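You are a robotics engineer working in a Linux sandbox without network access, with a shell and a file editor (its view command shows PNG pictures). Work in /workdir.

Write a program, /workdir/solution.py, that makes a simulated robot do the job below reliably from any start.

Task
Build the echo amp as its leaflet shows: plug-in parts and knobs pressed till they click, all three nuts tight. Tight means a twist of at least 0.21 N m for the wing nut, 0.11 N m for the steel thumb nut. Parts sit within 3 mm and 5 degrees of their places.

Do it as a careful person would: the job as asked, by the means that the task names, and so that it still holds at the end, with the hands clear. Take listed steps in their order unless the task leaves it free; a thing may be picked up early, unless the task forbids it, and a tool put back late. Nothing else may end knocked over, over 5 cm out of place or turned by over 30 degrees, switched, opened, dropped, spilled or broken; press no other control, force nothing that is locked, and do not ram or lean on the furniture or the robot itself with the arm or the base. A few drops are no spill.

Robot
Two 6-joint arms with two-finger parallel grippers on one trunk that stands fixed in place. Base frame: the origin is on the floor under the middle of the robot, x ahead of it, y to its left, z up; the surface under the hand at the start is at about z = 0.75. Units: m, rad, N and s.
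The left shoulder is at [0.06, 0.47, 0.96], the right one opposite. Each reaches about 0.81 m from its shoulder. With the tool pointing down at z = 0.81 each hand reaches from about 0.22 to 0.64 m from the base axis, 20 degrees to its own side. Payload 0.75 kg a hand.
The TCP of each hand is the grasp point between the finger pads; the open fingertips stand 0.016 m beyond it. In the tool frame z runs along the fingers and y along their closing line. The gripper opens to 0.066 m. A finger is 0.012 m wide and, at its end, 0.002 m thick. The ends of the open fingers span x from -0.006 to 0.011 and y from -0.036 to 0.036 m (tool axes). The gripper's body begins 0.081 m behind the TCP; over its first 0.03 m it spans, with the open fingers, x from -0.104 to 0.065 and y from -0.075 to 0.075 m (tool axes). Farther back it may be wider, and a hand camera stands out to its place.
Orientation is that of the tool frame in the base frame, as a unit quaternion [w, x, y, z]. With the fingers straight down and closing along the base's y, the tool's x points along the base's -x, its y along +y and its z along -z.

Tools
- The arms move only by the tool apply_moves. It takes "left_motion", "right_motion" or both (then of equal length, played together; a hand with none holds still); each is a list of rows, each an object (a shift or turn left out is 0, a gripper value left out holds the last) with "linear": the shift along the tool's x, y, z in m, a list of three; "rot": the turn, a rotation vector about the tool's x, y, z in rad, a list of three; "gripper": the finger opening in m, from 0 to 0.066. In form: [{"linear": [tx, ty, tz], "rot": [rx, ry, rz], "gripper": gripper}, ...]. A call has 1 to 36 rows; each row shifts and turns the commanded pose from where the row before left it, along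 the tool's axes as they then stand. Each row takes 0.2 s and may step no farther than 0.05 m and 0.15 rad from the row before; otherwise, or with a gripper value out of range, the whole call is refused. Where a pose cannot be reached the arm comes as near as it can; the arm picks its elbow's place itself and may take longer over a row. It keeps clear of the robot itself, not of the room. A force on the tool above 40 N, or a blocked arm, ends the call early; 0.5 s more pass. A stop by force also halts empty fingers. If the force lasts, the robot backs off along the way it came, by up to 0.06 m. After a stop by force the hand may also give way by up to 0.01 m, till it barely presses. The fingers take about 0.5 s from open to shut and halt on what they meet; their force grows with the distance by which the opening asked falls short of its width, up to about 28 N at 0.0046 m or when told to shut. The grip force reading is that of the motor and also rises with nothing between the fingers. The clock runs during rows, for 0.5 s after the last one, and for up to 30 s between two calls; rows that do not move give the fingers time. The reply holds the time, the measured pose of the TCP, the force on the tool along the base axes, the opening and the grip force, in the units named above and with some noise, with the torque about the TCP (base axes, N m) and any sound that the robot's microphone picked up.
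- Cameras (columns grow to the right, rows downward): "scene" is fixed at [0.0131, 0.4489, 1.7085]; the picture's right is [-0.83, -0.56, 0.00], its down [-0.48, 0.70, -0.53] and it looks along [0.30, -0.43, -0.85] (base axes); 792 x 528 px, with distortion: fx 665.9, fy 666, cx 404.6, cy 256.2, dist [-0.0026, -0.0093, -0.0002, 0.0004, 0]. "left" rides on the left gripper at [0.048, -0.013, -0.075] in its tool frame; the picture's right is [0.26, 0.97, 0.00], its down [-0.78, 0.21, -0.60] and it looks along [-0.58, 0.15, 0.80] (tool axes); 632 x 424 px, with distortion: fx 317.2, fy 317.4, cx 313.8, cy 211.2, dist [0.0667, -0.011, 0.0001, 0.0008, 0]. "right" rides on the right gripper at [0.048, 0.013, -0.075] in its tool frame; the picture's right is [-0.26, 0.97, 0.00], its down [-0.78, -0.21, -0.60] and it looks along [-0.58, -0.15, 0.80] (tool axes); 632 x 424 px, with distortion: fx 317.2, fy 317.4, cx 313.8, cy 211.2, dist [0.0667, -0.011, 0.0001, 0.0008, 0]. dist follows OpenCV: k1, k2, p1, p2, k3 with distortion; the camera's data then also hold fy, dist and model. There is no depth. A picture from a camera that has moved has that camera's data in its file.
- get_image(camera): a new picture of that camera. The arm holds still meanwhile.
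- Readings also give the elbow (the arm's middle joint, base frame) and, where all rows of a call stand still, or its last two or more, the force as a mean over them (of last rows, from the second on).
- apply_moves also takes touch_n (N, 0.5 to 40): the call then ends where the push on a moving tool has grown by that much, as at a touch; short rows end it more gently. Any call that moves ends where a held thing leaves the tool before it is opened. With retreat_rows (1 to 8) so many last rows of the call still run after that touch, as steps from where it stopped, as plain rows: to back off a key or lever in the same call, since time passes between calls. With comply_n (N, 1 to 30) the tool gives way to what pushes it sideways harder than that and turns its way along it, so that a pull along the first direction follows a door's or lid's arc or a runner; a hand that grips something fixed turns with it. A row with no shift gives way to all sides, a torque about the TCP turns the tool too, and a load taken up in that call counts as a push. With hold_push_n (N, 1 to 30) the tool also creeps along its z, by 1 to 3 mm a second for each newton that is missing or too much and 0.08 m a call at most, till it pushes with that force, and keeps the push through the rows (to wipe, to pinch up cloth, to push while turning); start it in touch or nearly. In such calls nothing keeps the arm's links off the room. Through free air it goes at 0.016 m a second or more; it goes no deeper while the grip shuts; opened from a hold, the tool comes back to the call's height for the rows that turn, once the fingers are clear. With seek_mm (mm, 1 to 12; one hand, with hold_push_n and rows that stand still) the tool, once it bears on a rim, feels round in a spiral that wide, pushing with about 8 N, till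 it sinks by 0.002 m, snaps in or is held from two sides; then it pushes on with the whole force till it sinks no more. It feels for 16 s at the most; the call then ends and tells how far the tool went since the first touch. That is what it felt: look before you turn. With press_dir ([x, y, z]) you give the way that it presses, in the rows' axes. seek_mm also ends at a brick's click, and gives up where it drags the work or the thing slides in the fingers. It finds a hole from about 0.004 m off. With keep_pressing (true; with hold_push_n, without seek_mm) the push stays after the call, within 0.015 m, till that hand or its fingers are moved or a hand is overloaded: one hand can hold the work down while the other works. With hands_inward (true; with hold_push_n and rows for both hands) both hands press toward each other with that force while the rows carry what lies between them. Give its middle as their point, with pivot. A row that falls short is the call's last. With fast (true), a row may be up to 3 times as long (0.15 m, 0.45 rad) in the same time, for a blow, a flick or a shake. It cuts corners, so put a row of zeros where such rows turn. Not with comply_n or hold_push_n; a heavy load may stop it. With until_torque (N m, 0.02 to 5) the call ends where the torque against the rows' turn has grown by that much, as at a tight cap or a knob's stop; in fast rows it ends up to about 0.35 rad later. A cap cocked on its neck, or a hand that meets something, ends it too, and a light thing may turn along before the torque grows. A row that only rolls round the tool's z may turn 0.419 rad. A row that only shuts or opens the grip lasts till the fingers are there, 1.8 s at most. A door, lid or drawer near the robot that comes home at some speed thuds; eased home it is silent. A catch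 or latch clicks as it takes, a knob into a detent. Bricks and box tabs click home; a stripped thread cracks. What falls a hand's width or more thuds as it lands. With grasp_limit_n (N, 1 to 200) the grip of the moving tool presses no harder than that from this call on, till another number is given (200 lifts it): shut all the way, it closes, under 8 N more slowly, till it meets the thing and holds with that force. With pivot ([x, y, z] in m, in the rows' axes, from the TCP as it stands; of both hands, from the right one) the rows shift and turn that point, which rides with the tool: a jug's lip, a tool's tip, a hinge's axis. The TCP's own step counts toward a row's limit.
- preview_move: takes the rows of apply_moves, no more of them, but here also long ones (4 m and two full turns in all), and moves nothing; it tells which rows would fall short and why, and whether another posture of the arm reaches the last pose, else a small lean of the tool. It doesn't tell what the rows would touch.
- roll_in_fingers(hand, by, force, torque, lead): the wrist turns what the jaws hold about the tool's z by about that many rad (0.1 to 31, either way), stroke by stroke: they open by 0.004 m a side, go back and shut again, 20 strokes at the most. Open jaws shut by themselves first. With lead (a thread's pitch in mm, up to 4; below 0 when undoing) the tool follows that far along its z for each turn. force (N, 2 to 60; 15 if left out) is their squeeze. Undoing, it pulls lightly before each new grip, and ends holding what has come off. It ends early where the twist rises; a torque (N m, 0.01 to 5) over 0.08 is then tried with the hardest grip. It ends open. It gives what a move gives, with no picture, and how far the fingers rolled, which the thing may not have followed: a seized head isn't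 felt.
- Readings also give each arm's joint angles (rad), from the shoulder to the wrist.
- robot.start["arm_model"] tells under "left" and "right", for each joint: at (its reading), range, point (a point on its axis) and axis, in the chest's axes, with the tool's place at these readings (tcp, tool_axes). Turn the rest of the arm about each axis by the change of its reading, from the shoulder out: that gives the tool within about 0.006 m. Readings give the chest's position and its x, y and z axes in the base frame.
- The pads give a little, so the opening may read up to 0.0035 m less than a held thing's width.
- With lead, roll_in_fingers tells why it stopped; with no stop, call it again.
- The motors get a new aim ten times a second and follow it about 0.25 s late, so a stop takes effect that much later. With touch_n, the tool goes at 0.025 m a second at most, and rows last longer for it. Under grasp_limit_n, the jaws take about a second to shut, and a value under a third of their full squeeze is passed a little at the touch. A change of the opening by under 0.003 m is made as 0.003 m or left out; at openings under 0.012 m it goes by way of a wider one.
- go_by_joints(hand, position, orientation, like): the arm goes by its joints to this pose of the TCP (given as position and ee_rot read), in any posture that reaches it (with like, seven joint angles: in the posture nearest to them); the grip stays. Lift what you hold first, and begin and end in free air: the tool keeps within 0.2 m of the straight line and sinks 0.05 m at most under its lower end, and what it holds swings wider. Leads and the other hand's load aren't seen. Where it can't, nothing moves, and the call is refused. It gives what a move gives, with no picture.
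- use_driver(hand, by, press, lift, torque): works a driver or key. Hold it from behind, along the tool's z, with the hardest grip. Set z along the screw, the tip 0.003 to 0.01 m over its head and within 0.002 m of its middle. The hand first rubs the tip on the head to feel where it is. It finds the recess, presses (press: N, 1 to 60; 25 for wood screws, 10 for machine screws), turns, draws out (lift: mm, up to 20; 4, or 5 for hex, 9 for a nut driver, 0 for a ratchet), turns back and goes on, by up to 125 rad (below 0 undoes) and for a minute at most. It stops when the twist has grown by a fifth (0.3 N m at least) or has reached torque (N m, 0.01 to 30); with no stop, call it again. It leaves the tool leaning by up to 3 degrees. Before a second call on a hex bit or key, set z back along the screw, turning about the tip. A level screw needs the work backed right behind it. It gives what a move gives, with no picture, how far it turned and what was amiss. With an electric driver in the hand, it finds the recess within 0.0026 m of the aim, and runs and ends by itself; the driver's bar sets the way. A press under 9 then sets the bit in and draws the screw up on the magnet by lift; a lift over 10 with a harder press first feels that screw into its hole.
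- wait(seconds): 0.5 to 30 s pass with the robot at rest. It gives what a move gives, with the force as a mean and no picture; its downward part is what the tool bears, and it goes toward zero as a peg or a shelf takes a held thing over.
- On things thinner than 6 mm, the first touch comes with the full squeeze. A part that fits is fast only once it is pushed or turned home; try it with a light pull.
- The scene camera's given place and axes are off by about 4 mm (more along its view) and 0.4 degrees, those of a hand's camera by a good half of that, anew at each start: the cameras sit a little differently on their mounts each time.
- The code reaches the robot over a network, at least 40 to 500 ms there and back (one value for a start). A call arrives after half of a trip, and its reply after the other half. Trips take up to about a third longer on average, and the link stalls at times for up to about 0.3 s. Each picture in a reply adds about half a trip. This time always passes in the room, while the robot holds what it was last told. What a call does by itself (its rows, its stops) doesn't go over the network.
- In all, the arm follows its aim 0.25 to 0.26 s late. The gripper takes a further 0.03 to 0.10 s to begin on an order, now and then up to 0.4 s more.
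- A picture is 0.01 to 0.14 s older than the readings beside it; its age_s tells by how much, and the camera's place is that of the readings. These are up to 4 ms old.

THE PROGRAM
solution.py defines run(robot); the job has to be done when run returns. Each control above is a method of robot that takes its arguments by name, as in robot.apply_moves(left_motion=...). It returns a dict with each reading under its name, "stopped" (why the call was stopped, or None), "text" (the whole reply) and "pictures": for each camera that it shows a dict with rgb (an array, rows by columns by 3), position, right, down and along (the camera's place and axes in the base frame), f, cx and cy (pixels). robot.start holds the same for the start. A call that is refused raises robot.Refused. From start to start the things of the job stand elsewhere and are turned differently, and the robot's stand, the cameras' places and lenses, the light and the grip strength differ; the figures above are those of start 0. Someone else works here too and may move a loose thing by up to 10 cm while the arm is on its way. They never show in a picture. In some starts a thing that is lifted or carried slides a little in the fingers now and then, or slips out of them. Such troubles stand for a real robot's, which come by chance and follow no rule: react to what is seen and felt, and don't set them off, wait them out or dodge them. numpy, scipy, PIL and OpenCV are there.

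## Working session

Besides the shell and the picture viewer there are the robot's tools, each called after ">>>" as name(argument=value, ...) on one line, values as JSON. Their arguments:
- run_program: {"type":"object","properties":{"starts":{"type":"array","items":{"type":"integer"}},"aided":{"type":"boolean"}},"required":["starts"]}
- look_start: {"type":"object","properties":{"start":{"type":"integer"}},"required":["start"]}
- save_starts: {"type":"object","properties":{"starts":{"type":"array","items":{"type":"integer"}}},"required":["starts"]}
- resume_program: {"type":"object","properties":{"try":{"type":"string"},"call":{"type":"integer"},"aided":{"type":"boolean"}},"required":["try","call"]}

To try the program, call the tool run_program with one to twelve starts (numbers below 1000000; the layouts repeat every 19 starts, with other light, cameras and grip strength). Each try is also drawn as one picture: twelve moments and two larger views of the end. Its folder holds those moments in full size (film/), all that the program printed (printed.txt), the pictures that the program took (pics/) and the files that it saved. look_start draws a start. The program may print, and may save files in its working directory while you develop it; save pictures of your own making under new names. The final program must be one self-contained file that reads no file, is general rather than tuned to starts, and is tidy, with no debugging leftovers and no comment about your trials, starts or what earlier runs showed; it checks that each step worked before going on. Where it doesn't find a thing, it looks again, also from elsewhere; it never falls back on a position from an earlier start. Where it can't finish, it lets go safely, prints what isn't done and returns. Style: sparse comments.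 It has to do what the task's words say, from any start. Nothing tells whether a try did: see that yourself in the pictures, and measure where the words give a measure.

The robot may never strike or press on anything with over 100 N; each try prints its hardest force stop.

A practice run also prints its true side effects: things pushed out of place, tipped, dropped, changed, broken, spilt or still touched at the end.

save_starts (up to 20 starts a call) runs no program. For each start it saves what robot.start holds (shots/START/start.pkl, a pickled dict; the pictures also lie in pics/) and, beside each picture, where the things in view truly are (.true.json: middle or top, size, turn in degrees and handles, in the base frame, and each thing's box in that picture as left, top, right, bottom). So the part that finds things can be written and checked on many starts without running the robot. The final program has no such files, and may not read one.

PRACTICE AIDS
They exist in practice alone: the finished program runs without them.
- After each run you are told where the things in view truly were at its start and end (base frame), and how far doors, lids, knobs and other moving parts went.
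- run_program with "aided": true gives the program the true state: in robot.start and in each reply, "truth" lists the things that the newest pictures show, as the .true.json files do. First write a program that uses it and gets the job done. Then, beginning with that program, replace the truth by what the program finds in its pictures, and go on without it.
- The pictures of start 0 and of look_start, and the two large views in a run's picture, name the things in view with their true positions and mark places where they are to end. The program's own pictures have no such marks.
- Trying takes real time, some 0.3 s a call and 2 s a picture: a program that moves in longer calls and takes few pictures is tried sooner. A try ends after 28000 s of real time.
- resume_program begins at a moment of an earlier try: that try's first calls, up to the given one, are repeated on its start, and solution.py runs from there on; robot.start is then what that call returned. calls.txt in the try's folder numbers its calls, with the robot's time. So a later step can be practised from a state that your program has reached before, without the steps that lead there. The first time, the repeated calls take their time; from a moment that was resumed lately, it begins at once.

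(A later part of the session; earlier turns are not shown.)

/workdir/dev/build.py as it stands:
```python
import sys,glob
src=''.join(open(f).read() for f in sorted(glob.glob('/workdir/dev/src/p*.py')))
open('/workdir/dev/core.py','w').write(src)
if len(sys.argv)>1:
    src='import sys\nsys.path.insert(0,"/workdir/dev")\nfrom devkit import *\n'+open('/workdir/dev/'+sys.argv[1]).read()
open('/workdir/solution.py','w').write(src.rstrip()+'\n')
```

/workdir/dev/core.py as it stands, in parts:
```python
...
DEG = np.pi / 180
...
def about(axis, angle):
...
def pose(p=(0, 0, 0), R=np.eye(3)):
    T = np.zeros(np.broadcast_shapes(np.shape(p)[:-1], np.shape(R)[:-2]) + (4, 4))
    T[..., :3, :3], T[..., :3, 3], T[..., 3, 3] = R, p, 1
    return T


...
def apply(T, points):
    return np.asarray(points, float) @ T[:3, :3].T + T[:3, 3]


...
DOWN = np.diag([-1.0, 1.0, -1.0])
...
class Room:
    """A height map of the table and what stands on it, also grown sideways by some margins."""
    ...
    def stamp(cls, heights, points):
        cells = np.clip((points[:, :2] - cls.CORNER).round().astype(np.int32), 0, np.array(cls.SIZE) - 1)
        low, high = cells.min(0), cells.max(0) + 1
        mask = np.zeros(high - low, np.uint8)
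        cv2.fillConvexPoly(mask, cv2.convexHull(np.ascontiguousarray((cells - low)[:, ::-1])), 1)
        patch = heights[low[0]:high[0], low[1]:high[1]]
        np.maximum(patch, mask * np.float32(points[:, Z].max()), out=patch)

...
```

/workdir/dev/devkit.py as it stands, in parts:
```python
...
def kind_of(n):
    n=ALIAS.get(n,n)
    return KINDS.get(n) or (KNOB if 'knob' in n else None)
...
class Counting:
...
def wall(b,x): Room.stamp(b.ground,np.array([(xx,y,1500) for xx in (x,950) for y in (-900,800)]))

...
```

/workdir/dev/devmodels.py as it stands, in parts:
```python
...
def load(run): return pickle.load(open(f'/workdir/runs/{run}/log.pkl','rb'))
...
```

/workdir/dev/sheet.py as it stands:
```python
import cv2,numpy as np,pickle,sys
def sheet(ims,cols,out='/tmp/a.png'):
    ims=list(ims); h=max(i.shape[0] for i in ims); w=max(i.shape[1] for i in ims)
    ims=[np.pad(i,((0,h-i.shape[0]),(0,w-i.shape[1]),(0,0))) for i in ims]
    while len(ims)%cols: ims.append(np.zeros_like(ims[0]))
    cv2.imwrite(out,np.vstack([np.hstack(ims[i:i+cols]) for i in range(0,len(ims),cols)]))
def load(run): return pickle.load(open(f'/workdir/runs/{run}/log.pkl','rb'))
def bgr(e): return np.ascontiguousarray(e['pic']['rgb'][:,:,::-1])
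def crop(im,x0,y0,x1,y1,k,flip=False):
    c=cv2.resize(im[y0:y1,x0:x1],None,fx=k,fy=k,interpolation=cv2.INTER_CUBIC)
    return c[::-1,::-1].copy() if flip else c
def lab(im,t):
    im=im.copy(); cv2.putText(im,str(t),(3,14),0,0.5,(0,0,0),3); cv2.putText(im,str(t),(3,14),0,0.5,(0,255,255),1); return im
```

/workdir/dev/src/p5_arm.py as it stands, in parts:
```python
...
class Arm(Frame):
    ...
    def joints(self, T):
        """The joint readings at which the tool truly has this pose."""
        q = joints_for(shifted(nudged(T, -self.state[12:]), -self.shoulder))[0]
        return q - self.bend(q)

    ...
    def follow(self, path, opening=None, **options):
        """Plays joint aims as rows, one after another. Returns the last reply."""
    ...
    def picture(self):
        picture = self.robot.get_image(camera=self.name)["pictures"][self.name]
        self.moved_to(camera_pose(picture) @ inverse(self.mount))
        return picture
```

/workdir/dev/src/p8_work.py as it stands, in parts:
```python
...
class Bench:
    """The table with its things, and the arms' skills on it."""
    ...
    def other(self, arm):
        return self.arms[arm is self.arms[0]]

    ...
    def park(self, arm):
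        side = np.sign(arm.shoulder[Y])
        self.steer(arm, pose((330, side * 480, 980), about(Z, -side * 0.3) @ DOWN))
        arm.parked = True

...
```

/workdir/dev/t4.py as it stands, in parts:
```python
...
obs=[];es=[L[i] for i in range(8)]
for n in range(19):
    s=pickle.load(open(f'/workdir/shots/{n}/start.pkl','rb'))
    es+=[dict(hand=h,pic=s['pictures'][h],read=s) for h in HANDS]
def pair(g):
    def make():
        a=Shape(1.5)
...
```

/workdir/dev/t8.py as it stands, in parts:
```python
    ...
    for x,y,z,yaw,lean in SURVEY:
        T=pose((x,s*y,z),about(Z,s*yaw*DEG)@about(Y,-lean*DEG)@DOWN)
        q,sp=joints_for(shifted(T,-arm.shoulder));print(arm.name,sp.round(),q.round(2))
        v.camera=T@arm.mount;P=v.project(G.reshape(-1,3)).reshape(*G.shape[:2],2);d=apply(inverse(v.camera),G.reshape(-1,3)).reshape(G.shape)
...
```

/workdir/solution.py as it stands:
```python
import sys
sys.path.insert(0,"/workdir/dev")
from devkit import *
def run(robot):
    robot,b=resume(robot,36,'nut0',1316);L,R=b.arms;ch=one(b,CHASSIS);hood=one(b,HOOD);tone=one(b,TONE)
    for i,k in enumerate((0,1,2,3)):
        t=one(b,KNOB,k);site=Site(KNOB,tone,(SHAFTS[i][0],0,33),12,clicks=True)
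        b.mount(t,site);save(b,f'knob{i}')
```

```bash
cd /workdir/dev; python3 - <<'EOF'
s=open('t8.py').read()
import re
s=re.sub(r"SURVEY=.*\n","SURVEY=[(320,120,1090,0,8)]+[(290,y,960,0,0) for y in (90,290,490)]+[(400,y,950,0,12) for y in (450,250,70)]+[(500,y,950,yaw,30) for y,yaw in ((130,90),(250,90),(370,90),(400,-90),(280,-90),(160,-90))]\n",s)
s=s.replace("about(Z,s*yaw*DEG)@about(Y,-lean*DEG)@DOWN","about(Y,-lean*DEG)@about(Z,s*yaw*DEG)@DOWN")
s=s.replace("print(arm.name,sp.round(),q.round(2))","pts=apply(T,BODY_POINTS);s>0 and print(arm.name,sp.round(),q.round(2),(570+.215*(pts[:,2]-750)-pts[:,0]).min().round(),pts[:,2].min().round())")
s+='''
for n in range(19):
    d=json.load(open(f'/workdir/shots/{n}/pics/000_scene.true.json'))['things']
    print(n,[(t['name'][-8:],round(t['centre'][0]*1e3),round(t['centre'][1]*1e3)) for t in d if t['centre'][0]>.62 or abs(t['centre'][1])>.5])
'''
open('t8.py','w').write(s)
EOF
python3 t8.py
```

```text
left 73.0 [-0.99  0.22  1.19  0.12  1.65 -0.97] 254.0 1148.0
left 119.0 [-1.03  0.32  1.47  0.    1.35 -1.03] 240.0 1028.0
left 192.0 [-0.66 -0.16  2.09  0.    1.21 -0.66] 240.0 1028.0
left 154.0 [ 0.09 -0.36  2.28  0.    1.22  0.09] 240.0 1028.0
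left 140.0 [-0.07 -0.12  2.1   0.02  0.95 -0.08] 153.0 1003.0
left 158.0 [-0.64  0.1   1.83  0.14  1.04 -0.7 ] 153.0 1003.0
left 73.0 [-0.93  0.53  1.19  0.17  1.3  -0.97] 153.0 1003.0
left 91.0 [-0.79  0.48  1.35  0.44  0.97 -2.54] 110.0 980.0
left 104.0 [-0.57  0.24  1.73  0.4   0.77 -2.38] 110.0 980.0
left 75.0 [-0.29  0.08  1.94  0.24  0.63 -2.02] 110.0 980.0
left 71.0 [-0.2   0.06  1.97  0.18  0.61  1.25] 110.0 980.0
left 95.0 [-0.51  0.19  1.8   0.38  0.73  0.83] 110.0 980.0
left 118.0 [-0.74  0.41  1.46  0.44  0.92  0.62] 110.0 980.0
000000000000000000000112222211100112222211100112222211100000000000000000000000011222221100011222221100011222221100000000000000000
000000000000000000000111222221111221222221111221222221111110000000000000001111112222222211112222222211112222221100000000000000000
000000000000011111111111233332222222343332222222332221111111110000000001111111112223322222223334322222223333211111111111000000000
000000000001111111111112333333222223444443222222333332111111111110001111111111123333322222234444432222233333321111111111110000000
000000000011111111111122233333222233344444322222233333211111111111211111111111233333222222344444333222233333222111111111111000000
000000000111111112222333344433322333355555543333233333332222222223232222222222333333233334555554333322333444333322211111111100000
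000000001112222222223333344443334444455555544433344444433322222333433322222333444444333444555555444443334444333332222222221110000
000000011222222222233333334434454444445555554444334444443332223333233332223334444443344445555554444445443443333333222222222211000
000000111122222222333333334433554444445555554444334444443333233333233333233334444443344445555554444445533443333333322222222111100
000001111233333334444444444435655444444666655443333555544333433444444433433344555532334455666644444455643444444444443333333111110
000002222223333334444444455545455444445666556665444665445344544432223444544354555644456665666654444455554555444444443333332222220
122223222233333334444555555545645544456778854543344577766656454322222245455666777644334555887765444555654565555544443333333222332
112223333333333323444455555556655544556655655544445566666655455555455555455666666554444555655665544555665555555444432333333333332
111223333333322224444445544456655444434455555554445576655554445555455554445555667554444555555443444455665444554444442222333333332
111123333322222234444433434335544443334445556553334556655554444442224444445555665543335565554443334444553343433444443222222333332
111112222222222224322222113334333234445444443233334444444233333322222333333344444443333234444554433233343331122223332222222222221
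111111122222111111112221123444332222224444322223333333222222222112221122222222233333332222344442222223344432112221111111122222111
001000011111111122222231111322222222222332211112222322222222211000000011222222222222221111233222222222222211123222221111111111000
000000011122222122222221111222333443333222211112222223333332111000000011123333332222221111222233334433322211112222222122222111000
111111111222222222333333333334444444443333333322222222333322222222222222223333222222223333333344444444443333333333222222222211111
111111111222222222222333333334444333332222222222222221111111222222222222211111112222222222222233333344443333333322222222222211111
111111111222222222222223333223222222222222222221111111111111111111211111111111111111112222222222222222222233332222222222222111111
111111111112222222211111111111122222222111111111111111111110000000000000001111111111111111111122222221111111111111222222211111111
111111111111011111111111111111110111111111111111111100000000000000000000000000000111111111111111111001111111111111111110011111111
0 [('apacitor', 454, -504), ('humb nut', 325, -513)]
1 []
2 [('humb nut', 662, -366)]
3 [('lat fuse', 681, -226), ('humb nut', 638, -433), ('humb nut', 637, -254)]
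4 []
5 []
6 [('eat sink', 677, -468)]
7 [('wing nut', 366, 515), ('eat sink', 666, -349), ('lat fuse', 695, -258), ('humb nut', 664, -196)]
8 []
9 [('relay', 641, -319)]
10 [('apacitor', 628, -433)]
11 []
12 [('ne board', 665, -269), ('eat sink', 663, -360)]
13 [('amp disc', 628, 172), ('humb nut', 488, -551)]
14 [('ier knob', 398, 541)]
15 [('eat sink', 314, -541)]
16 [('wing nut', 623, 191), ('humb nut', 363, -570), ('humb nut', 512, -515)]
17 [('wing nut', 632, 268), ('lat fuse', 342, -516)]
18 [('nsformer', 399, 530), ('humb nut', 649, -211)]
```

```bash
cd /workdir/dev; df -h /workdir | tail -1; du -sh ../runs; cat > e15.py <<'EOF'
SURVEY=[(320,120,1090,0,8)]+[(270,y,960,0,0) for y in (20,190,360,520)]+[(400,y,950,0,12) for y in (450,250,70)]+[(500,y,950,yaw,30) for y,yaw in ((130,90),(250,90),(370,90),(400,-90),(280,-90),(160,-90))]
def run(robot):
    robot=Counting(robot);b=Bench(robot);log=[]
    Room.stamp(b.ground,np.array([(x,y,845) for x in (220,950) for y in (-900,800)]));wall(b,560)
    strip=lambda r:{k:v for k,v in r.items() if k not in('pictures','text')}
    def pack(p): return dict(p,rgb=cv2.imencode('.png',p['rgb'])[1])
    for arm in b.arms:
        s=np.sign(arm.shoulder[1])
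        for x,y,z,yaw,lean in SURVEY:
            T=pose((x,s*y,z),about(Y,-lean*DEG)@about(Z,s*yaw*DEG)@DOWN)
            if not b.other(arm).parked: b.park(b.other(arm))
            arm.parked=False;arm.follow([arm.joints(T)]*2,66)
            p=arm.picture();log.append(dict(hand=arm.name,reply=strip(arm.reply),pic=pack(p),truth=robot.truth))
    start=dict(robot.start);start['pictures']={k:pack(p) for k,p in start['pictures'].items()}
    pickle.dump((start,log),open('survey.pkl','wb'))
EOF
python3 build.py e15.py
```

```text
/dev/vda        252G  2.5G   79G   3% /
970M	../runs
```

>>> run_program(starts=[19], aided=true)

```text
start 19: the program ran to its end; ended at 80 s after 58 calls; force stops 0; side effects: none; picture: runs/040_start19/film.png
truly, at the start (base frame, m): amplifier chassis middle [0.466, -0.03, 0.786], turned -88.0 degrees; ring transformer middle [0.346, 0.15, 0.763], turned -51.0 degrees; clamp disc middle [0.307, -0.032, 0.754], turned -39.0 degrees; main board middle [0.513, -0.228, 0.764], turned -90.0 degrees; tone board middle [0.512, -0.314, 0.772], turned 0.0 degrees; amplifier hood middle [0.488, 0.214, 0.795], turned 89.0 degrees; wing nut middle [0.394, 0.392, 0.757], turned -120.0 degrees; capacitor middle [0.454, -0.504, 0.758], turned 93.0 degrees; capacitor middle [0.373, -0.202, 0.758], turned 28.0 degrees; heat sink middle [0.578, -0.266, 0.757], turned -21.0 degrees; relay middle [0.313, -0.348, 0.758], turned 6.0 degrees; blue player module middle [0.311, -0.207, 0.769], turned -108.0 degrees; red radio module middle [0.297, -0.25, 0.769], turned -108.0 degrees; flat fuse middle [0.597, -0.384, 0.753], turned 28.0 degrees; steel thumb nut middle [0.325, -0.513, 0.755], turned -107.0 degrees; steel thumb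 nut middle [0.387, -0.346, 0.755], turned -18.0 degrees
truly, at the end (base frame, m): amplifier chassis middle [0.466, -0.03, 0.786], turned -88.0 degrees; ring transformer middle [0.346, 0.15, 0.763], turned -51.0 degrees; clamp disc middle [0.307, -0.032, 0.754], turned -39.0 degrees; main board middle [0.513, -0.228, 0.764], turned -90.0 degrees; tone board middle [0.512, -0.314, 0.772], turned 0.0 degrees; amplifier hood middle [0.488, 0.214, 0.795], turned 89.0 degrees; wing nut middle [0.394, 0.392, 0.757], turned -120.0 degrees; capacitor middle [0.454, -0.504, 0.758], turned 93.0 degrees; capacitor middle [0.373, -0.202, 0.758], turned 28.0 degrees; heat sink middle [0.578, -0.266, 0.757], turned -21.0 degrees; relay middle [0.313, -0.348, 0.758], turned 6.0 degrees; blue player module middle [0.311, -0.207, 0.769], turned -108.0 degrees; red radio module middle [0.297, -0.25, 0.769], turned -108.0 degrees; flat fuse middle [0.597, -0.384, 0.753], turned 28.0 degrees; steel thumb nut middle [0.325, -0.513, 0.755], turned -107.0 degrees; steel thumb nut middle [0.387, -0.346, 0.755], turned -18.0 degrees
```

```bash
cd /workdir/dev; cat > sv.py <<'EOF'
from devkit import *
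from sheet import sheet,lab
def load(n):
    start,log=pickle.load(open(sorted(glob.glob(f'/workdir/runs/*_start{n}/survey.pkl'))[-1],'rb'))
    for p in list(start['pictures'].values())+[e['pic'] for e in log]: p['rgb']=cv2.imdecode(p['rgb'],1)
    return start,log
if __name__=='__main__':
    import sys
    start,log=load(sys.argv[1])
    sheet([lab(cv2.resize(e['pic']['rgb'][:,:,::-1],None,fx=.45,fy=.45,interpolation=cv2.INTER_AREA),i) for i,e in enumerate(log)],6)
    seen={}
    for e in log:
        for t in e['truth']: seen[(t['name'],tuple(t['centre']))]=t
    for t in seen.values():
        if not kind_of(t['name']): print({k:v for k,v in t.items() if k!='box'})
EOF
python3 sv.py 19
```

```text
(no output)
```

View /tmp/a.png

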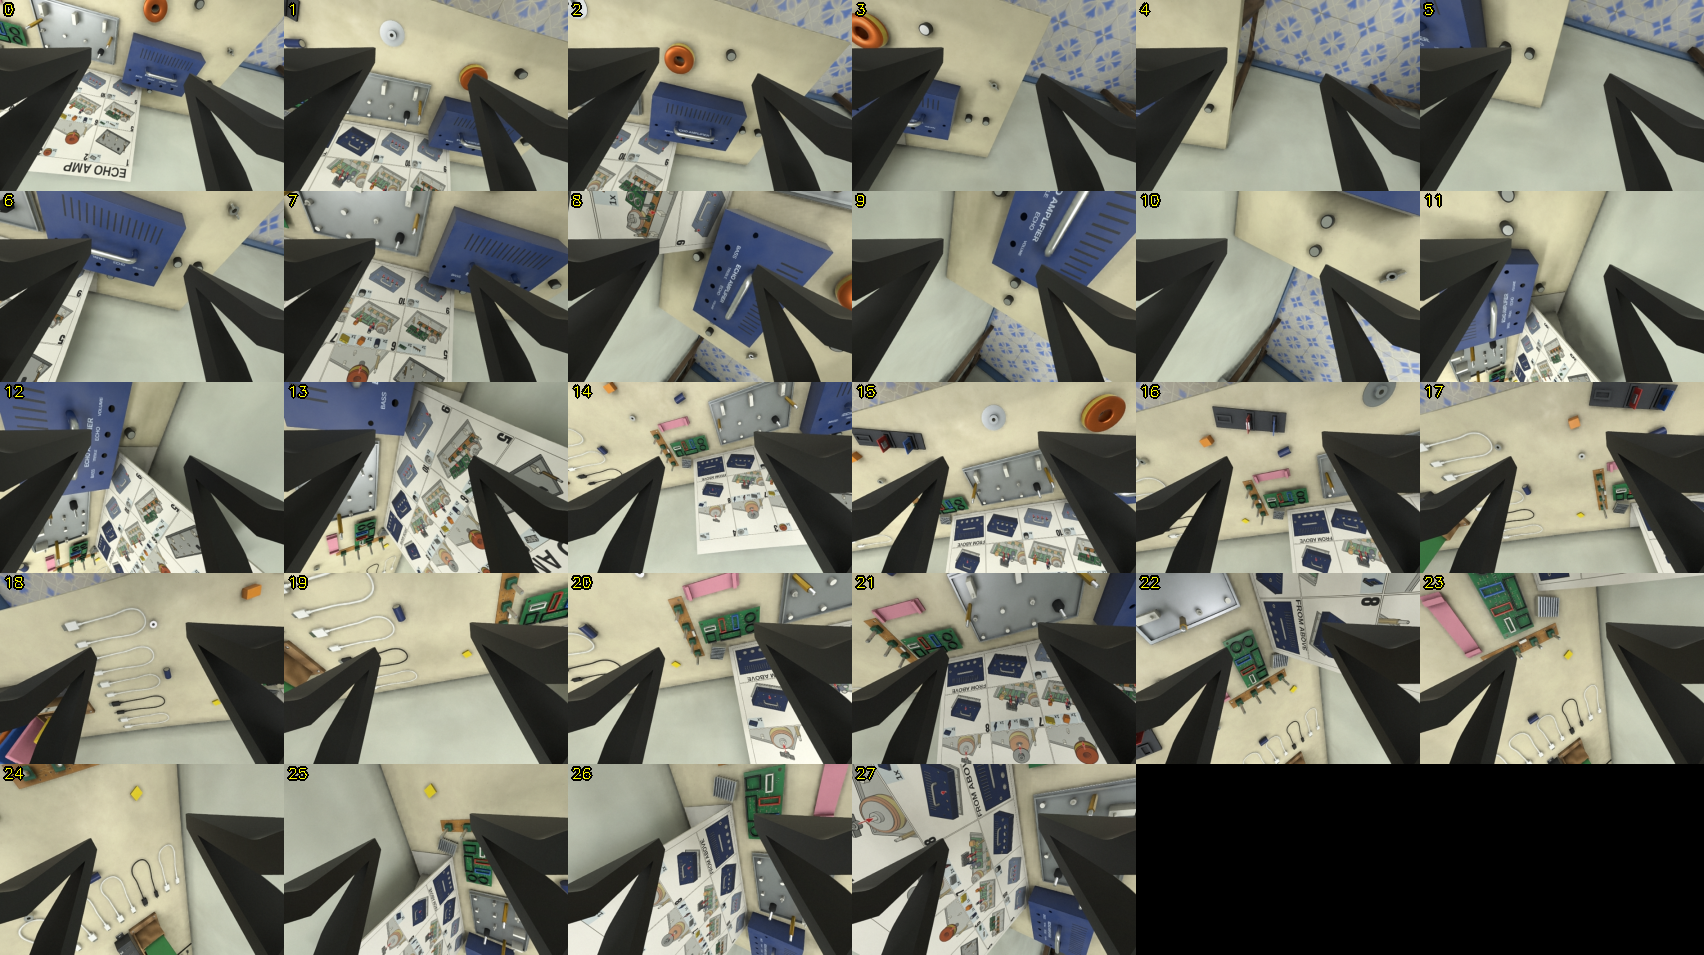

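```bash
cd /workdir/dev; sed -i 's/(500,y,950,yaw,30)/(480,y,970,yaw,18)/' e15.py; python3 build.py e15.py
```

```text
(no output)
```

>>> run_program(starts=[20,21,22,23,24,26,31,32,33,34,35,37], aided=true)

```text
start 20: the program ran to its end; ended at 80 s after 58 calls; force stops 0; side effects: none; picture: runs/041_start20/film.png
truly, at the start (base frame, m): amplifier chassis middle [0.47, 0.07, 0.786], turned -94.0 degrees; ring transformer middle [0.318, 0.172, 0.763], turned 83.0 degrees; clamp disc middle [0.32, 0.277, 0.754], turned 170.0 degrees; main board middle [0.489, -0.134, 0.764], turned -92.0 degrees; tone board middle [0.402, -0.305, 0.772], turned -1.0 degrees; amplifier hood middle [0.47, 0.344, 0.795], turned -95.0 degrees; wing nut middle [0.282, 0.361, 0.757], turned 53.0 degrees; capacitor middle [0.503, -0.407, 0.758], turned -17.0 degrees; capacitor middle [0.415, -0.365, 0.758], turned 134.0 degrees; heat sink middle [0.313, -0.241, 0.757], turned 54.0 degrees; relay middle [0.59, -0.277, 0.758], turned 67.0 degrees; blue player module middle [0.367, -0.086, 0.769], turned -91.0 degrees; red radio module middle [0.366, -0.131, 0.769], turned -91.0 degrees; flat fuse middle [0.62, -0.206, 0.753], turned 120.0 degrees; steel thumb nut middle [0.284, -0.419, 0.755], turned 71.0 degrees; steel thumb nut middle [0.318, 0.031, 0.755], turned 78.0 degrees
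truly, at the end (base frame, m): amplifier chassis middle [0.47, 0.07, 0.786], turned -94.0 degrees; ring transformer middle [0.318, 0.172, 0.763], turned 83.0 degrees; clamp disc middle [0.32, 0.277, 0.754], turned 170.0 degrees; main board middle [0.489, -0.134, 0.764], turned -92.0 degrees; tone board middle [0.402, -0.305, 0.772], turned -1.0 degrees; amplifier hood middle [0.47, 0.344, 0.795], turned -95.0 degrees; wing nut middle [0.282, 0.361, 0.757], turned 53.0 degrees; capacitor middle [0.503, -0.407, 0.758], turned -17.0 degrees; capacitor middle [0.415, -0.365, 0.758], turned 134.0 degrees; heat sink middle [0.313, -0.241, 0.757], turned 54.0 degrees; relay middle [0.59, -0.277, 0.758], turned 67.0 degrees; blue player module middle [0.367, -0.086, 0.769], turned -91.0 degrees; red radio module middle [0.366, -0.131, 0.769], turned -91.0 degrees; flat fuse middle [0.62, -0.206, 0.753], turned 120.0 degrees; steel thumb nut middle [0.284, -0.419, 0.755], turned 71.0 degrees; steel thumb nut middle [0.318, 0.031, 0.755], turned 78.0 degrees

start 21: the program ran to its end; ended at 73 s after 58 calls; force stops 0; side effects: none; picture: runs/041_start21/film.png
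truly, at the start (base frame, m): amplifier chassis middle [0.477, 0.076, 0.786], turned -91.0 degrees; ring transformer middle [0.308, 0.159, 0.763], turned 76.0 degrees; clamp disc middle [0.375, 0.258, 0.754], turned -113.0 degrees; main board middle [0.491, -0.127, 0.764], turned -86.0 degrees; tone board middle [0.326, -0.288, 0.772], turned 88.0 degrees; amplifier hood middle [0.446, 0.42, 0.795], turned 94.0 degrees; wing nut middle [0.465, 0.25, 0.757], turned 121.0 degrees; capacitor middle [0.558, -0.266, 0.758], turned -174.0 degrees; capacitor middle [0.285, -0.352, 0.758], turned 50.0 degrees; heat sink middle [0.432, -0.284, 0.757], turned -163.0 degrees; relay middle [0.544, -0.333, 0.758], turned 80.0 degrees; blue player module middle [0.295, -0.086, 0.769], turned -86.0 degrees; red radio module middle [0.299, -0.131, 0.769], turned -86.0 degrees; flat fuse middle [0.311, 0.031, 0.753], turned -166.0 degrees; steel thumb nut middle [0.35, -0.403, 0.755], turned -132.0 degrees; steel thumb nut middle [0.662, -0.366, 0.755], turned 173.0 degrees
truly, at the end (base frame, m): amplifier chassis middle [0.477, 0.076, 0.786], turned -91.0 degrees; ring transformer middle [0.308, 0.159, 0.763], turned 76.0 degrees; clamp disc middle [0.375, 0.258, 0.754], turned -113.0 degrees; main board middle [0.491, -0.127, 0.764], turned -86.0 degrees; tone board middle [0.326, -0.288, 0.772], turned 88.0 degrees; amplifier hood middle [0.446, 0.42, 0.795], turned 94.0 degrees; wing nut middle [0.465, 0.25, 0.757], turned 121.0 degrees; capacitor middle [0.558, -0.266, 0.758], turned -174.0 degrees; capacitor middle [0.285, -0.352, 0.758], turned 50.0 degrees; heat sink middle [0.432, -0.284, 0.757], turned -163.0 degrees; relay middle [0.544, -0.333, 0.758], turned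 80.0 degrees; blue player module middle [0.295, -0.086, 0.769], turned -86.0 degrees; red radio module middle [0.299, -0.131, 0.769], turned -86.0 degrees; flat fuse middle [0.311, 0.031, 0.753], turned -166.0 degrees; steel thumb nut middle [0.35, -0.403, 0.755], turned -132.0 degrees; steel thumb nut middle [0.662, -0.366, 0.755], turned 173.0 degrees

start 22: the program ran to its end; ended at 81 s after 58 calls; force stops 0; side effects: none; picture: runs/041_start22/film.png
truly, at the start (base frame, m): amplifier chassis middle [0.527, 0.0, 0.786], turned -90.0 degrees; ring transformer middle [0.377, 0.013, 0.763], turned -146.0 degrees; clamp disc middle [0.354, 0.256, 0.754], turned 36.0 degrees; main board middle [0.563, -0.178, 0.764], turned -90.0 degrees; tone board middle [0.418, -0.391, 0.772], turned 99.0 degrees; amplifier hood middle [0.524, 0.23, 0.795], turned -90.0 degrees; wing nut middle [0.44, 0.427, 0.757], turned -153.0 degrees; capacitor middle [0.388, -0.097, 0.758], turned -142.0 degrees; capacitor middle [0.475, -0.279, 0.758], turned -126.0 degrees; heat sink middle [0.51, -0.35, 0.757], turned 110.0 degrees; relay middle [0.572, -0.277, 0.758], turned 102.0 degrees; blue player module middle [0.395, -0.185, 0.769], turned -107.0 degrees; red radio module middle [0.382, -0.228, 0.769], turned -107.0 degrees; flat fuse middle [0.681, -0.226, 0.753], turned 171.0 degrees; steel thumb nut middle [0.638, -0.433, 0.755], turned 168.0 degrees; steel thumb nut middle [0.637, -0.254, 0.755], turned 65.0 degrees
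truly, at the end (base frame, m): amplifier chassis middle [0.527, 0.0, 0.786], turned -90.0 degrees; ring transformer middle [0.377, 0.013, 0.763], turned -146.0 degrees; clamp disc middle [0.354, 0.256, 0.754], turned 36.0 degrees; main board middle [0.563, -0.178, 0.764], turned -90.0 degrees; tone board middle [0.418, -0.391, 0.772], turned 99.0 degrees; amplifier hood middle [0.524, 0.23, 0.795], turned -90.0 degrees; wing nut middle [0.44, 0.427, 0.757], turned -153.0 degrees; capacitor middle [0.388, -0.097, 0.758], turned -142.0 degrees; capacitor middle [0.475, -0.279, 0.758], turned -126.0 degrees; heat sink middle [0.51, -0.35, 0.757], turned 110.0 degrees; relay middle [0.572, -0.277, 0.758], turned 102.0 degrees; blue player module middle [0.395, -0.185, 0.769], turned -107.0 degrees; red radio module middle [0.382, -0.228, 0.769], turned -107.0 degrees; flat fuse middle [0.681, -0.226, 0.753], turned 171.0 degrees; steel thumb nut middle [0.638, -0.433, 0.755], turned 168.0 degrees; steel thumb nut middle [0.637, -0.254, 0.755], turned 65.0 degrees

start 23: the program ran to its end; ended at 68 s after 58 calls; force stops 0; side effects: none; picture: runs/041_start23/film.png
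truly, at the start (base frame, m): amplifier chassis middle [0.442, -0.03, 0.786], turned -88.0 degrees; ring transformer middle [0.339, 0.163, 0.763], turned -15.0 degrees; clamp disc middle [0.31, 0.284, 0.754], turned 98.0 degrees; main board middle [0.524, -0.254, 0.764], turned -86.0 degrees; tone board middle [0.591, -0.452, 0.772], turned 98.0 degrees; amplifier hood middle [0.459, 0.225, 0.795], turned -91.0 degrees; wing nut middle [0.584, 0.219, 0.757], turned 106.0 degrees; capacitor middle [0.323, -0.131, 0.758], turned 48.0 degrees; capacitor middle [0.598, -0.287, 0.758], turned 45.0 degrees; heat sink middle [0.437, -0.39, 0.757], turned -167.0 degrees; relay middle [0.329, -0.222, 0.758], turned 87.0 degrees; blue player module middle [0.388, -0.224, 0.769], turned -92.0 degrees; red radio module middle [0.386, -0.269, 0.769], turned -92.0 degrees; flat fuse middle [0.32, -0.36, 0.753], turned -77.0 degrees; steel thumb nut middle [0.541, -0.111, 0.755], turned -130.0 degrees; steel thumb nut middle [0.549, -0.488, 0.755], turned 160.0 degrees
truly, at the end (base frame, m): amplifier chassis middle [0.442, -0.03, 0.786], turned -88.0 degrees; ring transformer middle [0.339, 0.163, 0.763], turned -15.0 degrees; clamp disc middle [0.31, 0.284, 0.754], turned 98.0 degrees; main board middle [0.524, -0.254, 0.764], turned -86.0 degrees; tone board middle [0.591, -0.452, 0.772], turned 98.0 degrees; amplifier hood middle [0.459, 0.225, 0.795], turned -91.0 degrees; wing nut middle [0.584, 0.219, 0.757], turned 106.0 degrees; capacitor middle [0.323, -0.131, 0.758], turned 48.0 degrees; capacitor middle [0.598, -0.287, 0.758], turned 45.0 degrees; heat sink middle [0.437, -0.39, 0.757], turned -167.0 degrees; relay middle [0.329, -0.222, 0.758], turned 87.0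 degrees; blue player module middle [0.388, -0.224, 0.769], turned -92.0 degrees; red radio module middle [0.386, -0.269, 0.769], turned -92.0 degrees; flat fuse middle [0.32, -0.36, 0.753], turned -77.0 degrees; steel thumb nut middle [0.541, -0.111, 0.755], turned -130.0 degrees; steel thumb nut middle [0.549, -0.488, 0.755], turned 160.0 degrees

start 24: the program ran to its end; ended at 76 s after 58 calls; force stops 0; side effects: none; picture: runs/041_start24/film.png
truly, at the start (base frame, m): amplifier chassis middle [0.453, 0.072, 0.786], turned -90.0 degrees; ring transformer middle [0.33, 0.153, 0.763], turned -103.0 degrees; clamp disc middle [0.351, 0.319, 0.754], turned -145.0 degrees; main board middle [0.525, -0.117, 0.764], turned -91.0 degrees; tone board middle [0.529, -0.234, 0.772], turned 170.0 degrees; amplifier hood middle [0.473, 0.327, 0.795], turned -90.0 degrees; wing nut middle [0.549, 0.142, 0.757], turned 84.0 degrees; capacitor middle [0.29, -0.153, 0.758], turned -123.0 degrees; capacitor middle [0.474, -0.306, 0.758], turned -31.0 degrees; heat sink middle [0.306, -0.33, 0.757], turned 77.0 degrees; relay middle [0.542, -0.334, 0.758], turned -122.0 degrees; blue player module middle [0.357, -0.093, 0.769], turned -78.0 degrees; red radio module middle [0.367, -0.137, 0.769], turned -78.0 degrees; flat fuse middle [0.297, -0.107, 0.753], turned 132.0 degrees; steel thumb nut middle [0.377, -0.336, 0.755], turned 119.0 degrees; steel thumb nut middle [0.274, -0.193, 0.755], turned 27.0 degrees
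truly, at the end (base frame, m): amplifier chassis middle [0.453, 0.072, 0.786], turned -90.0 degrees; ring transformer middle [0.33, 0.153, 0.763], turned -103.0 degrees; clamp disc middle [0.351, 0.319, 0.754], turned -145.0 degrees; main board middle [0.525, -0.117, 0.764], turned -91.0 degrees; tone board middle [0.529, -0.234, 0.772], turned 170.0 degrees; amplifier hood middle [0.473, 0.327, 0.795], turned -90.0 degrees; wing nut middle [0.549, 0.142, 0.757], turned 84.0 degrees; capacitor middle [0.29, -0.153, 0.758], turned -123.0 degrees; capacitor middle [0.474, -0.306, 0.758], turned -31.0 degrees; heat sink middle [0.306, -0.33, 0.757], turned 77.0 degrees; relay middle [0.542, -0.334, 0.758], turned -122.0 degrees; blue player module middle [0.357, -0.093, 0.769], turned -78.0 degrees; red radio module middle [0.367, -0.137, 0.769], turned -78.0 degrees; flat fuse middle [0.297, -0.107, 0.753], turned 132.0 degrees; steel thumb nut middle [0.377, -0.336, 0.755], turned 119.0 degrees; steel thumb nut middle [0.274, -0.193, 0.755], turned 27.0 degrees

start 26: the program ran to its end; ended at 70 s after 58 calls; force stops 0; side effects: none; picture: runs/041_start26/film.png
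truly, at the start (base frame, m): amplifier chassis middle [0.518, 0.074, 0.786], turned -97.0 degrees; ring transformer middle [0.369, 0.096, 0.763], turned 37.0 degrees; clamp disc middle [0.351, 0.293, 0.754], turned -75.0 degrees; main board middle [0.547, -0.133, 0.764], turned -84.0 degrees; tone board middle [0.402, -0.305, 0.775], turned -64.0 degrees; amplifier hood middle [0.499, 0.351, 0.795], turned -105.0 degrees; wing nut middle [0.367, 0.515, 0.757], turned -127.0 degrees; capacitor middle [0.571, -0.406, 0.758], turned -89.0 degrees; capacitor middle [0.553, -0.286, 0.758], turned 56.0 degrees; heat sink middle [0.666, -0.349, 0.757], turned -10.0 degrees; relay middle [0.608, -0.36, 0.758], turned 32.0 degrees; blue player module middle [0.393, -0.135, 0.769], turned -86.0 degrees; red radio module middle [0.396, -0.18, 0.769], turned -86.0 degrees; flat fuse middle [0.695, -0.258, 0.753], turned 141.0 degrees; steel thumb nut middle [0.446, -0.094, 0.755], turned 135.0 degrees; steel thumb nut middle [0.664, -0.196, 0.755], turned -121.0 degrees
truly, at the end (base frame, m): amplifier chassis middle [0.518, 0.074, 0.786], turned -97.0 degrees; ring transformer middle [0.369, 0.096, 0.763], turned 37.0 degrees; clamp disc middle [0.351, 0.293, 0.754], turned -75.0 degrees; main board middle [0.547, -0.133, 0.764], turned -84.0 degrees; tone board middle [0.402, -0.305, 0.775], turned -64.0 degrees; amplifier hood middle [0.499, 0.351, 0.795], turned -105.0 degrees; wing nut middle [0.367, 0.515, 0.757], turned -127.0 degrees; capacitor middle [0.571, -0.406, 0.758], turned -89.0 degrees; capacitor middle [0.553, -0.286, 0.758], turned 56.0 degrees; heat sink middle [0.666, -0.349, 0.757], turned -10.0 degrees; relay middle [0.608, -0.36, 0.758],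 turned 32.0 degrees; blue player module middle [0.393, -0.135, 0.769], turned -86.0 degrees; red radio module middle [0.396, -0.18, 0.769], turned -86.0 degrees; flat fuse middle [0.695, -0.258, 0.753], turned 141.0 degrees; steel thumb nut middle [0.446, -0.094, 0.755], turned 135.0 degrees; steel thumb nut middle [0.664, -0.196, 0.755], turned -121.0 degrees

start 31: the program ran to its end; ended at 74 s after 58 calls; force stops 0; side effects: none; picture: runs/041_start31/film.png
truly, at the start (base frame, m): amplifier chassis middle [0.516, 0.053, 0.786], turned -91.0 degrees; ring transformer middle [0.356, 0.069, 0.763], turned 174.0 degrees; clamp disc middle [0.376, 0.474, 0.754], turned -57.0 degrees; main board middle [0.547, -0.132, 0.764], turned -85.0 degrees; tone board middle [0.665, -0.269, 0.772], turned -2.0 degrees; amplifier hood middle [0.495, 0.331, 0.795], turned -89.0 degrees; wing nut middle [0.612, 0.434, 0.757], turned -24.0 degrees; capacitor middle [0.347, -0.143, 0.758], turned 160.0 degrees; capacitor middle [0.579, -0.32, 0.758], turned -24.0 degrees; heat sink middle [0.663, -0.36, 0.757], turned 155.0 degrees; relay middle [0.325, -0.069, 0.758], turned -118.0 degrees; blue player module middle [0.424, -0.102, 0.769], turned -92.0 degrees; red radio module middle [0.422, -0.147, 0.769], turned -92.0 degrees; flat fuse middle [0.481, -0.229, 0.753], turned 91.0 degrees; steel thumb nut middle [0.557, -0.262, 0.755], turned 127.0 degrees; amplifier knob middle [0.506, 0.515, 0.758], turned 134.0 degrees
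truly, at the end (base frame, m): amplifier chassis middle [0.516, 0.053, 0.786], turned -91.0 degrees; ring transformer middle [0.356, 0.069, 0.763], turned 174.0 degrees; clamp disc middle [0.376, 0.474, 0.754], turned -57.0 degrees; main board middle [0.547, -0.132, 0.764], turned -85.0 degrees; tone board middle [0.665, -0.269, 0.772], turned -2.0 degrees; amplifier hood middle [0.495, 0.331, 0.795], turned -89.0 degrees; wing nut middle [0.612, 0.434, 0.757], turned -24.0 degrees; capacitor middle [0.347, -0.143, 0.758], turned 160.0 degrees; capacitor middle [0.579, -0.32, 0.758], turned -24.0 degrees; heat sink middle [0.663, -0.36, 0.757], turned 155.0 degrees; relay middle [0.325, -0.069, 0.758], turned -118.0 degrees; blue player module middle [0.424, -0.102, 0.769], turned -92.0 degrees; red radio module middle [0.422, -0.147, 0.769], turned -92.0 degrees; flat fuse middle [0.481, -0.229, 0.753], turned 91.0 degrees; steel thumb nut middle [0.557, -0.262, 0.755], turned 127.0 degrees; steel thumb nut middle [0.482, -0.382, 0.755], turned -57.0 degrees

start 32: the program ran to its end; ended at 86 s after 58 calls; force stops 0; side effects: none; picture: runs/041_start32/film.png
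truly, at the start (base frame, m): amplifier chassis middle [0.432, -0.029, 0.786], turned -178.0 degrees; ring transformer middle [0.302, 0.287, 0.763], turned 158.0 degrees; clamp disc middle [0.628, 0.172, 0.754], turned 178.0 degrees; main board middle [0.505, -0.315, 0.764], turned -85.0 degrees; tone board middle [0.433, -0.162, 0.772], turned 156.0 degrees; amplifier hood middle [0.473, 0.177, 0.795], turned -90.0 degrees; wing nut middle [0.291, 0.129, 0.757], turned -148.0 degrees; capacitor middle [0.604, -0.393, 0.758], turned 72.0 degrees; capacitor middle [0.355, -0.443, 0.758], turned 174.0 degrees; heat sink middle [0.545, -0.432, 0.757], turned 9.0 degrees; relay middle [0.291, -0.165, 0.758], turned -107.0 degrees; blue player module middle [0.286, -0.259, 0.769], turned -71.0 degrees; red radio module middle [0.301, -0.302, 0.769], turned -71.0 degrees; flat fuse middle [0.306, -0.4, 0.753], turned 68.0 degrees; steel thumb nut middle [0.469, -0.417, 0.755], turned 81.0 degrees; amplifier knob middle [0.463, 0.335, 0.758], turned 54.0 degrees
truly, at the end (base frame, m): amplifier chassis middle [0.432, -0.029, 0.786], turned -178.0 degrees; ring transformer middle [0.302, 0.287, 0.763], turned 158.0 degrees; clamp disc middle [0.628, 0.172, 0.754], turned 178.0 degrees; main board middle [0.505, -0.315, 0.764], turned -85.0 degrees; tone board middle [0.433, -0.162, 0.772], turned 156.0 degrees; amplifier hood middle [0.473, 0.177, 0.795], turned -90.0 degrees; wing nut middle [0.291, 0.129, 0.757], turned -148.0 degrees; capacitor middle [0.604, -0.393, 0.758], turned 72.0 degrees; capacitor middle [0.355, -0.443, 0.758], turned 174.0 degrees; heat sink middle [0.545, -0.432, 0.757], turned 9.0 degrees; relay middle [0.291, -0.165, 0.758], turned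 -107.0 degrees; blue player module middle [0.286, -0.259, 0.769], turned -71.0 degrees; red radio module middle [0.301, -0.302, 0.769], turned -71.0 degrees; flat fuse middle [0.306, -0.4, 0.753], turned 68.0 degrees; steel thumb nut middle [0.469, -0.417, 0.755], turned 81.0 degrees; steel thumb nut middle [0.488, -0.551, 0.755], turned -117.0 degrees

start 33: the program ran to its end; ended at 89 s after 58 calls; force stops 0; side effects: none; picture: runs/041_start33/film.png
truly, at the start (base frame, m): amplifier chassis middle [0.418, 0.112, 0.786], turned 174.0 degrees; ring transformer middle [0.398, 0.256, 0.763], turned 147.0 degrees; clamp disc middle [0.379, 0.436, 0.754], turned -127.0 degrees; main board middle [0.573, -0.077, 0.764], turned -85.0 degrees; tone board middle [0.578, -0.334, 0.772], turned 173.0 degrees; amplifier hood middle [0.53, 0.376, 0.795], turned -93.0 degrees; wing nut middle [0.327, 0.318, 0.757], turned 43.0 degrees; capacitor middle [0.495, -0.197, 0.758], turned -7.0 degrees; capacitor middle [0.334, -0.04, 0.758], turned -130.0 degrees; heat sink middle [0.583, -0.2, 0.757], turned 21.0 degrees; relay middle [0.561, 0.103, 0.758], turned -9.0 degrees; blue player module middle [0.418, -0.043, 0.769], turned -87.0 degrees; red radio module middle [0.42, -0.088, 0.769], turned -87.0 degrees; flat fuse middle [0.455, -0.276, 0.753], turned 99.0 degrees; steel thumb nut middle [0.557, 0.05, 0.755], turned 179.0 degrees; steel thumb nut middle [0.443, -0.338, 0.755], turned 119.0 degrees
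truly, at the end (base frame, m): amplifier chassis middle [0.418, 0.112, 0.786], turned 174.0 degrees; ring transformer middle [0.398, 0.256, 0.763], turned 147.0 degrees; clamp disc middle [0.379, 0.436, 0.754], turned -127.0 degrees; main board middle [0.573, -0.077, 0.764], turned -85.0 degrees; tone board middle [0.578, -0.334, 0.772], turned 173.0 degrees; amplifier hood middle [0.53, 0.376, 0.795], turned -93.0 degrees; wing nut middle [0.327, 0.318, 0.757], turned 43.0 degrees; capacitor middle [0.495, -0.197, 0.758], turned -7.0 degrees; capacitor middle [0.334, -0.04, 0.758], turned -130.0 degrees; heat sink middle [0.583, -0.2, 0.757], turned 21.0 degrees; relay middle [0.561, 0.103, 0.758], turned -9.0 degrees; blue player module middle [0.418, -0.043, 0.769], turned -87.0 degrees; red radio module middle [0.42, -0.088, 0.769], turned -87.0 degrees; flat fuse middle [0.455, -0.276, 0.753], turned 99.0 degrees; steel thumb nut middle [0.557, 0.05, 0.755], turned 179.0 degrees; steel thumb nut middle [0.443, -0.338, 0.755], turned 119.0 degrees

start 34: the program ran to its end; ended at 77 s after 58 calls; force stops 0; side effects: none; picture: runs/041_start34/film.png
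truly, at the start (base frame, m): amplifier chassis middle [0.424, -0.052, 0.786], turned 87.0 degrees; ring transformer middle [0.334, 0.144, 0.763], turned 13.0 degrees; clamp disc middle [0.297, -0.076, 0.754], turned -146.0 degrees; main board middle [0.504, -0.266, 0.764], turned -92.0 degrees; tone board middle [0.366, -0.479, 0.772], turned 90.0 degrees; amplifier hood middle [0.46, 0.178, 0.795], turned -86.0 degrees; wing nut middle [0.432, 0.346, 0.757], turned 133.0 degrees; capacitor middle [0.518, -0.44, 0.758], turned -159.0 degrees; capacitor middle [0.391, -0.204, 0.758], turned -141.0 degrees; heat sink middle [0.314, -0.54, 0.757], turned 81.0 degrees; relay middle [0.593, -0.434, 0.758], turned 101.0 degrees; blue player module middle [0.362, -0.264, 0.769], turned -103.0 degrees; red radio module middle [0.352, -0.308, 0.769], turned -103.0 degrees; flat fuse middle [0.474, -0.403, 0.753], turned -59.0 degrees; steel thumb nut middle [0.442, -0.455, 0.755], turned -155.0 degrees; steel thumb nut middle [0.278, -0.387, 0.755], turned 114.0 degrees
truly, at the end (base frame, m): amplifier chassis middle [0.424, -0.052, 0.786], turned 87.0 degrees; ring transformer middle [0.334, 0.144, 0.763], turned 13.0 degrees; clamp disc middle [0.297, -0.076, 0.754], turned -146.0 degrees; main board middle [0.504, -0.266, 0.764], turned -92.0 degrees; tone board middle [0.366, -0.479, 0.772], turned 90.0 degrees; amplifier hood middle [0.46, 0.178, 0.795], turned -86.0 degrees; wing nut middle [0.432, 0.346, 0.757], turned 133.0 degrees; capacitor middle [0.518, -0.44, 0.758], turned -159.0 degrees; capacitor middle [0.391, -0.204, 0.758], turned -141.0 degrees; heat sink middle [0.314, -0.54, 0.757], turned 81.0 degrees; relay middle [0.593, -0.434, 0.758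], turned 101.0 degrees; blue player module middle [0.362, -0.264, 0.769], turned -103.0 degrees; red radio module middle [0.352, -0.308, 0.769], turned -103.0 degrees; flat fuse middle [0.474, -0.403, 0.753], turned -59.0 degrees; steel thumb nut middle [0.442, -0.455, 0.755], turned -155.0 degrees; steel thumb nut middle [0.278, -0.387, 0.755], turned 114.0 degrees

start 35: the program ran to its end; ended at 67 s after 58 calls; force stops 0; side effects: none; picture: runs/041_start35/film.png
truly, at the start (base frame, m): amplifier chassis middle [0.439, -0.086, 0.786], turned 91.0 degrees; ring transformer middle [0.313, -0.043, 0.763], turned -111.0 degrees; clamp disc middle [0.317, 0.175, 0.754], turned -107.0 degrees; main board middle [0.516, -0.28, 0.764], turned -80.0 degrees; tone board middle [0.349, -0.402, 0.777], turned -89.0 degrees; amplifier hood middle [0.465, 0.14, 0.795], turned -86.0 degrees; wing nut middle [0.623, 0.191, 0.757], turned -170.0 degrees; capacitor middle [0.278, -0.155, 0.758], turned -46.0 degrees; capacitor middle [0.285, -0.36, 0.758], turned -61.0 degrees; heat sink middle [0.422, -0.425, 0.757], turned 12.0 degrees; relay middle [0.56, -0.393, 0.758], turned 52.0 degrees; blue player module middle [0.363, -0.257, 0.769], turned -102.0 degrees; red radio module middle [0.353, -0.301, 0.769], turned -102.0 degrees; flat fuse middle [0.608, -0.304, 0.753], turned 13.0 degrees; steel thumb nut middle [0.363, -0.57, 0.755], turned -10.0 degrees; steel thumb nut middle [0.513, -0.515, 0.755], turned -55.0 degrees
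truly, at the end (base frame, m): amplifier chassis middle [0.439, -0.086, 0.786], turned 91.0 degrees; ring transformer middle [0.313, -0.043, 0.763], turned -111.0 degrees; clamp disc middle [0.317, 0.175, 0.754], turned -107.0 degrees; main board middle [0.516, -0.28, 0.764], turned -80.0 degrees; tone board middle [0.349, -0.402, 0.777], turned -89.0 degrees; amplifier hood middle [0.465, 0.14, 0.795], turned -86.0 degrees; wing nut middle [0.623, 0.191, 0.757], turned -170.0 degrees; capacitor middle [0.278, -0.155, 0.758], turned -46.0 degrees; capacitor middle [0.285, -0.36, 0.758], turned -61.0 degrees; heat sink middle [0.422, -0.425, 0.757], turned 12.0 degrees; relay middle [0.56, -0.393, 0.758], turned 52.0 degrees; blue player module middle [0.363, -0.257, 0.769], turned -102.0 degrees; red radio module middle [0.353, -0.301, 0.769], turned -102.0 degrees; flat fuse middle [0.608, -0.304, 0.753], turned 13.0 degrees; steel thumb nut middle [0.363, -0.57, 0.755], turned -10.0 degrees; steel thumb nut middle [0.513, -0.515, 0.755], turned -55.0 degrees

start 37: the program ran to its end; ended at 73 s after 58 calls; force stops 0; side effects: none; picture: runs/041_start37/film.png
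truly, at the start (base frame, m): amplifier chassis middle [0.451, 0.135, 0.786], turned -104.0 degrees; ring transformer middle [0.399, 0.53, 0.763], turned 4.0 degrees; clamp disc middle [0.311, 0.122, 0.754], turned -167.0 degrees; main board middle [0.513, -0.078, 0.764], turned -90.0 degrees; tone board middle [0.322, -0.024, 0.772], turned 92.0 degrees; amplifier hood middle [0.473, 0.377, 0.795], turned -90.0 degrees; wing nut middle [0.309, 0.371, 0.757], turned 116.0 degrees; capacitor middle [0.379, -0.348, 0.758], turned -107.0 degrees; capacitor middle [0.442, -0.207, 0.758], turned -147.0 degrees; heat sink middle [0.322, -0.214, 0.757], turned -76.0 degrees; relay middle [0.519, -0.24, 0.758], turned -68.0 degrees; blue player module middle [0.376, -0.044, 0.769], turned -95.0 degrees; red radio module middle [0.372, -0.089, 0.769], turned -95.0 degrees; flat fuse middle [0.466, -0.136, 0.753], turned -116.0 degrees; steel thumb nut middle [0.649, -0.211, 0.755], turned -175.0 degrees; steel thumb nut middle [0.583, -0.167, 0.755], turned -27.0 degrees
truly, at the end (base frame, m): amplifier chassis middle [0.451, 0.135, 0.786], turned -104.0 degrees; ring transformer middle [0.399, 0.53, 0.763], turned 4.0 degrees; clamp disc middle [0.311, 0.122, 0.754], turned -167.0 degrees; main board middle [0.513, -0.078, 0.764], turned -90.0 degrees; tone board middle [0.322, -0.024, 0.772], turned 92.0 degrees; amplifier hood middle [0.473, 0.377, 0.795], turned -90.0 degrees; wing nut middle [0.309, 0.371, 0.757], turned 116.0 degrees; capacitor middle [0.379, -0.348, 0.758], turned -107.0 degrees; capacitor middle [0.442, -0.207, 0.758], turned -147.0 degrees; heat sink middle [0.322, -0.214, 0.757], turned -76.0 degrees; relay middle [0.519, -0.24, 0.758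], turned -68.0 degrees; blue player module middle [0.376, -0.044, 0.769], turned -95.0 degrees; red radio module middle [0.372, -0.089, 0.769], turned -95.0 degrees; flat fuse middle [0.466, -0.136, 0.753], turned -116.0 degrees; steel thumb nut middle [0.583, -0.167, 0.755], turned -27.0 degrees; amplifier knob middle [0.574, 0.509, 0.758], turned -138.0 degrees
```

```bash
cd /workdir/dev
python3 - <<'EOF'
from sv import *
out=[]
for n,ids in ((26,(16,20)),(35,(17,18)),(37,(15,1)),(33,(15,1)),(31,(23,25))):
    start,log=load(n)
    out+=[lab(cv2.resize(log[i]['pic']['rgb'][::-1,::-1,::-1],None,fx=.7,fy=.7,interpolation=cv2.INTER_AREA),f'{n}/{i}') for i in ids]
    for e in log:
        t=[t for t in e['truth'] if 'tone' in t['name']]
        if t: print(n,t[0]);break
sheet(out,4)
EOF
```

```text
26 {'name': 'tone board', 'centre': [0.402, -0.305, 0.775], 'size': [0.152, 0.026, 0.045], 'yaw': -64.0, 'tilt': 2, 'foot_top_z': [0.75, 0.799]}
35 {'name': 'tone board', 'centre': [0.349, -0.402, 0.777], 'size': [0.152, 0.026, 0.045], 'yaw': -89.0, 'tilt': 4, 'foot_top_z': [0.75, 0.805]}
37 {'name': 'tone board', 'centre': [0.322, -0.024, 0.772], 'size': [0.152, 0.026, 0.045], 'yaw': 92.0, 'tilt': 0, 'foot_top_z': [0.75, 0.795]}
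33 {'name': 'tone board', 'centre': [0.578, -0.334, 0.772], 'size': [0.152, 0.026, 0.045], 'yaw': 173.0, 'tilt': 0, 'foot_top_z': [0.75, 0.795]}
31 {'name': 'tone board', 'centre': [0.665, -0.269, 0.772], 'size': [0.152, 0.026, 0.045], 'yaw': -2.0, 'tilt': 0, 'foot_top_z': [0.75, 0.795]}
```

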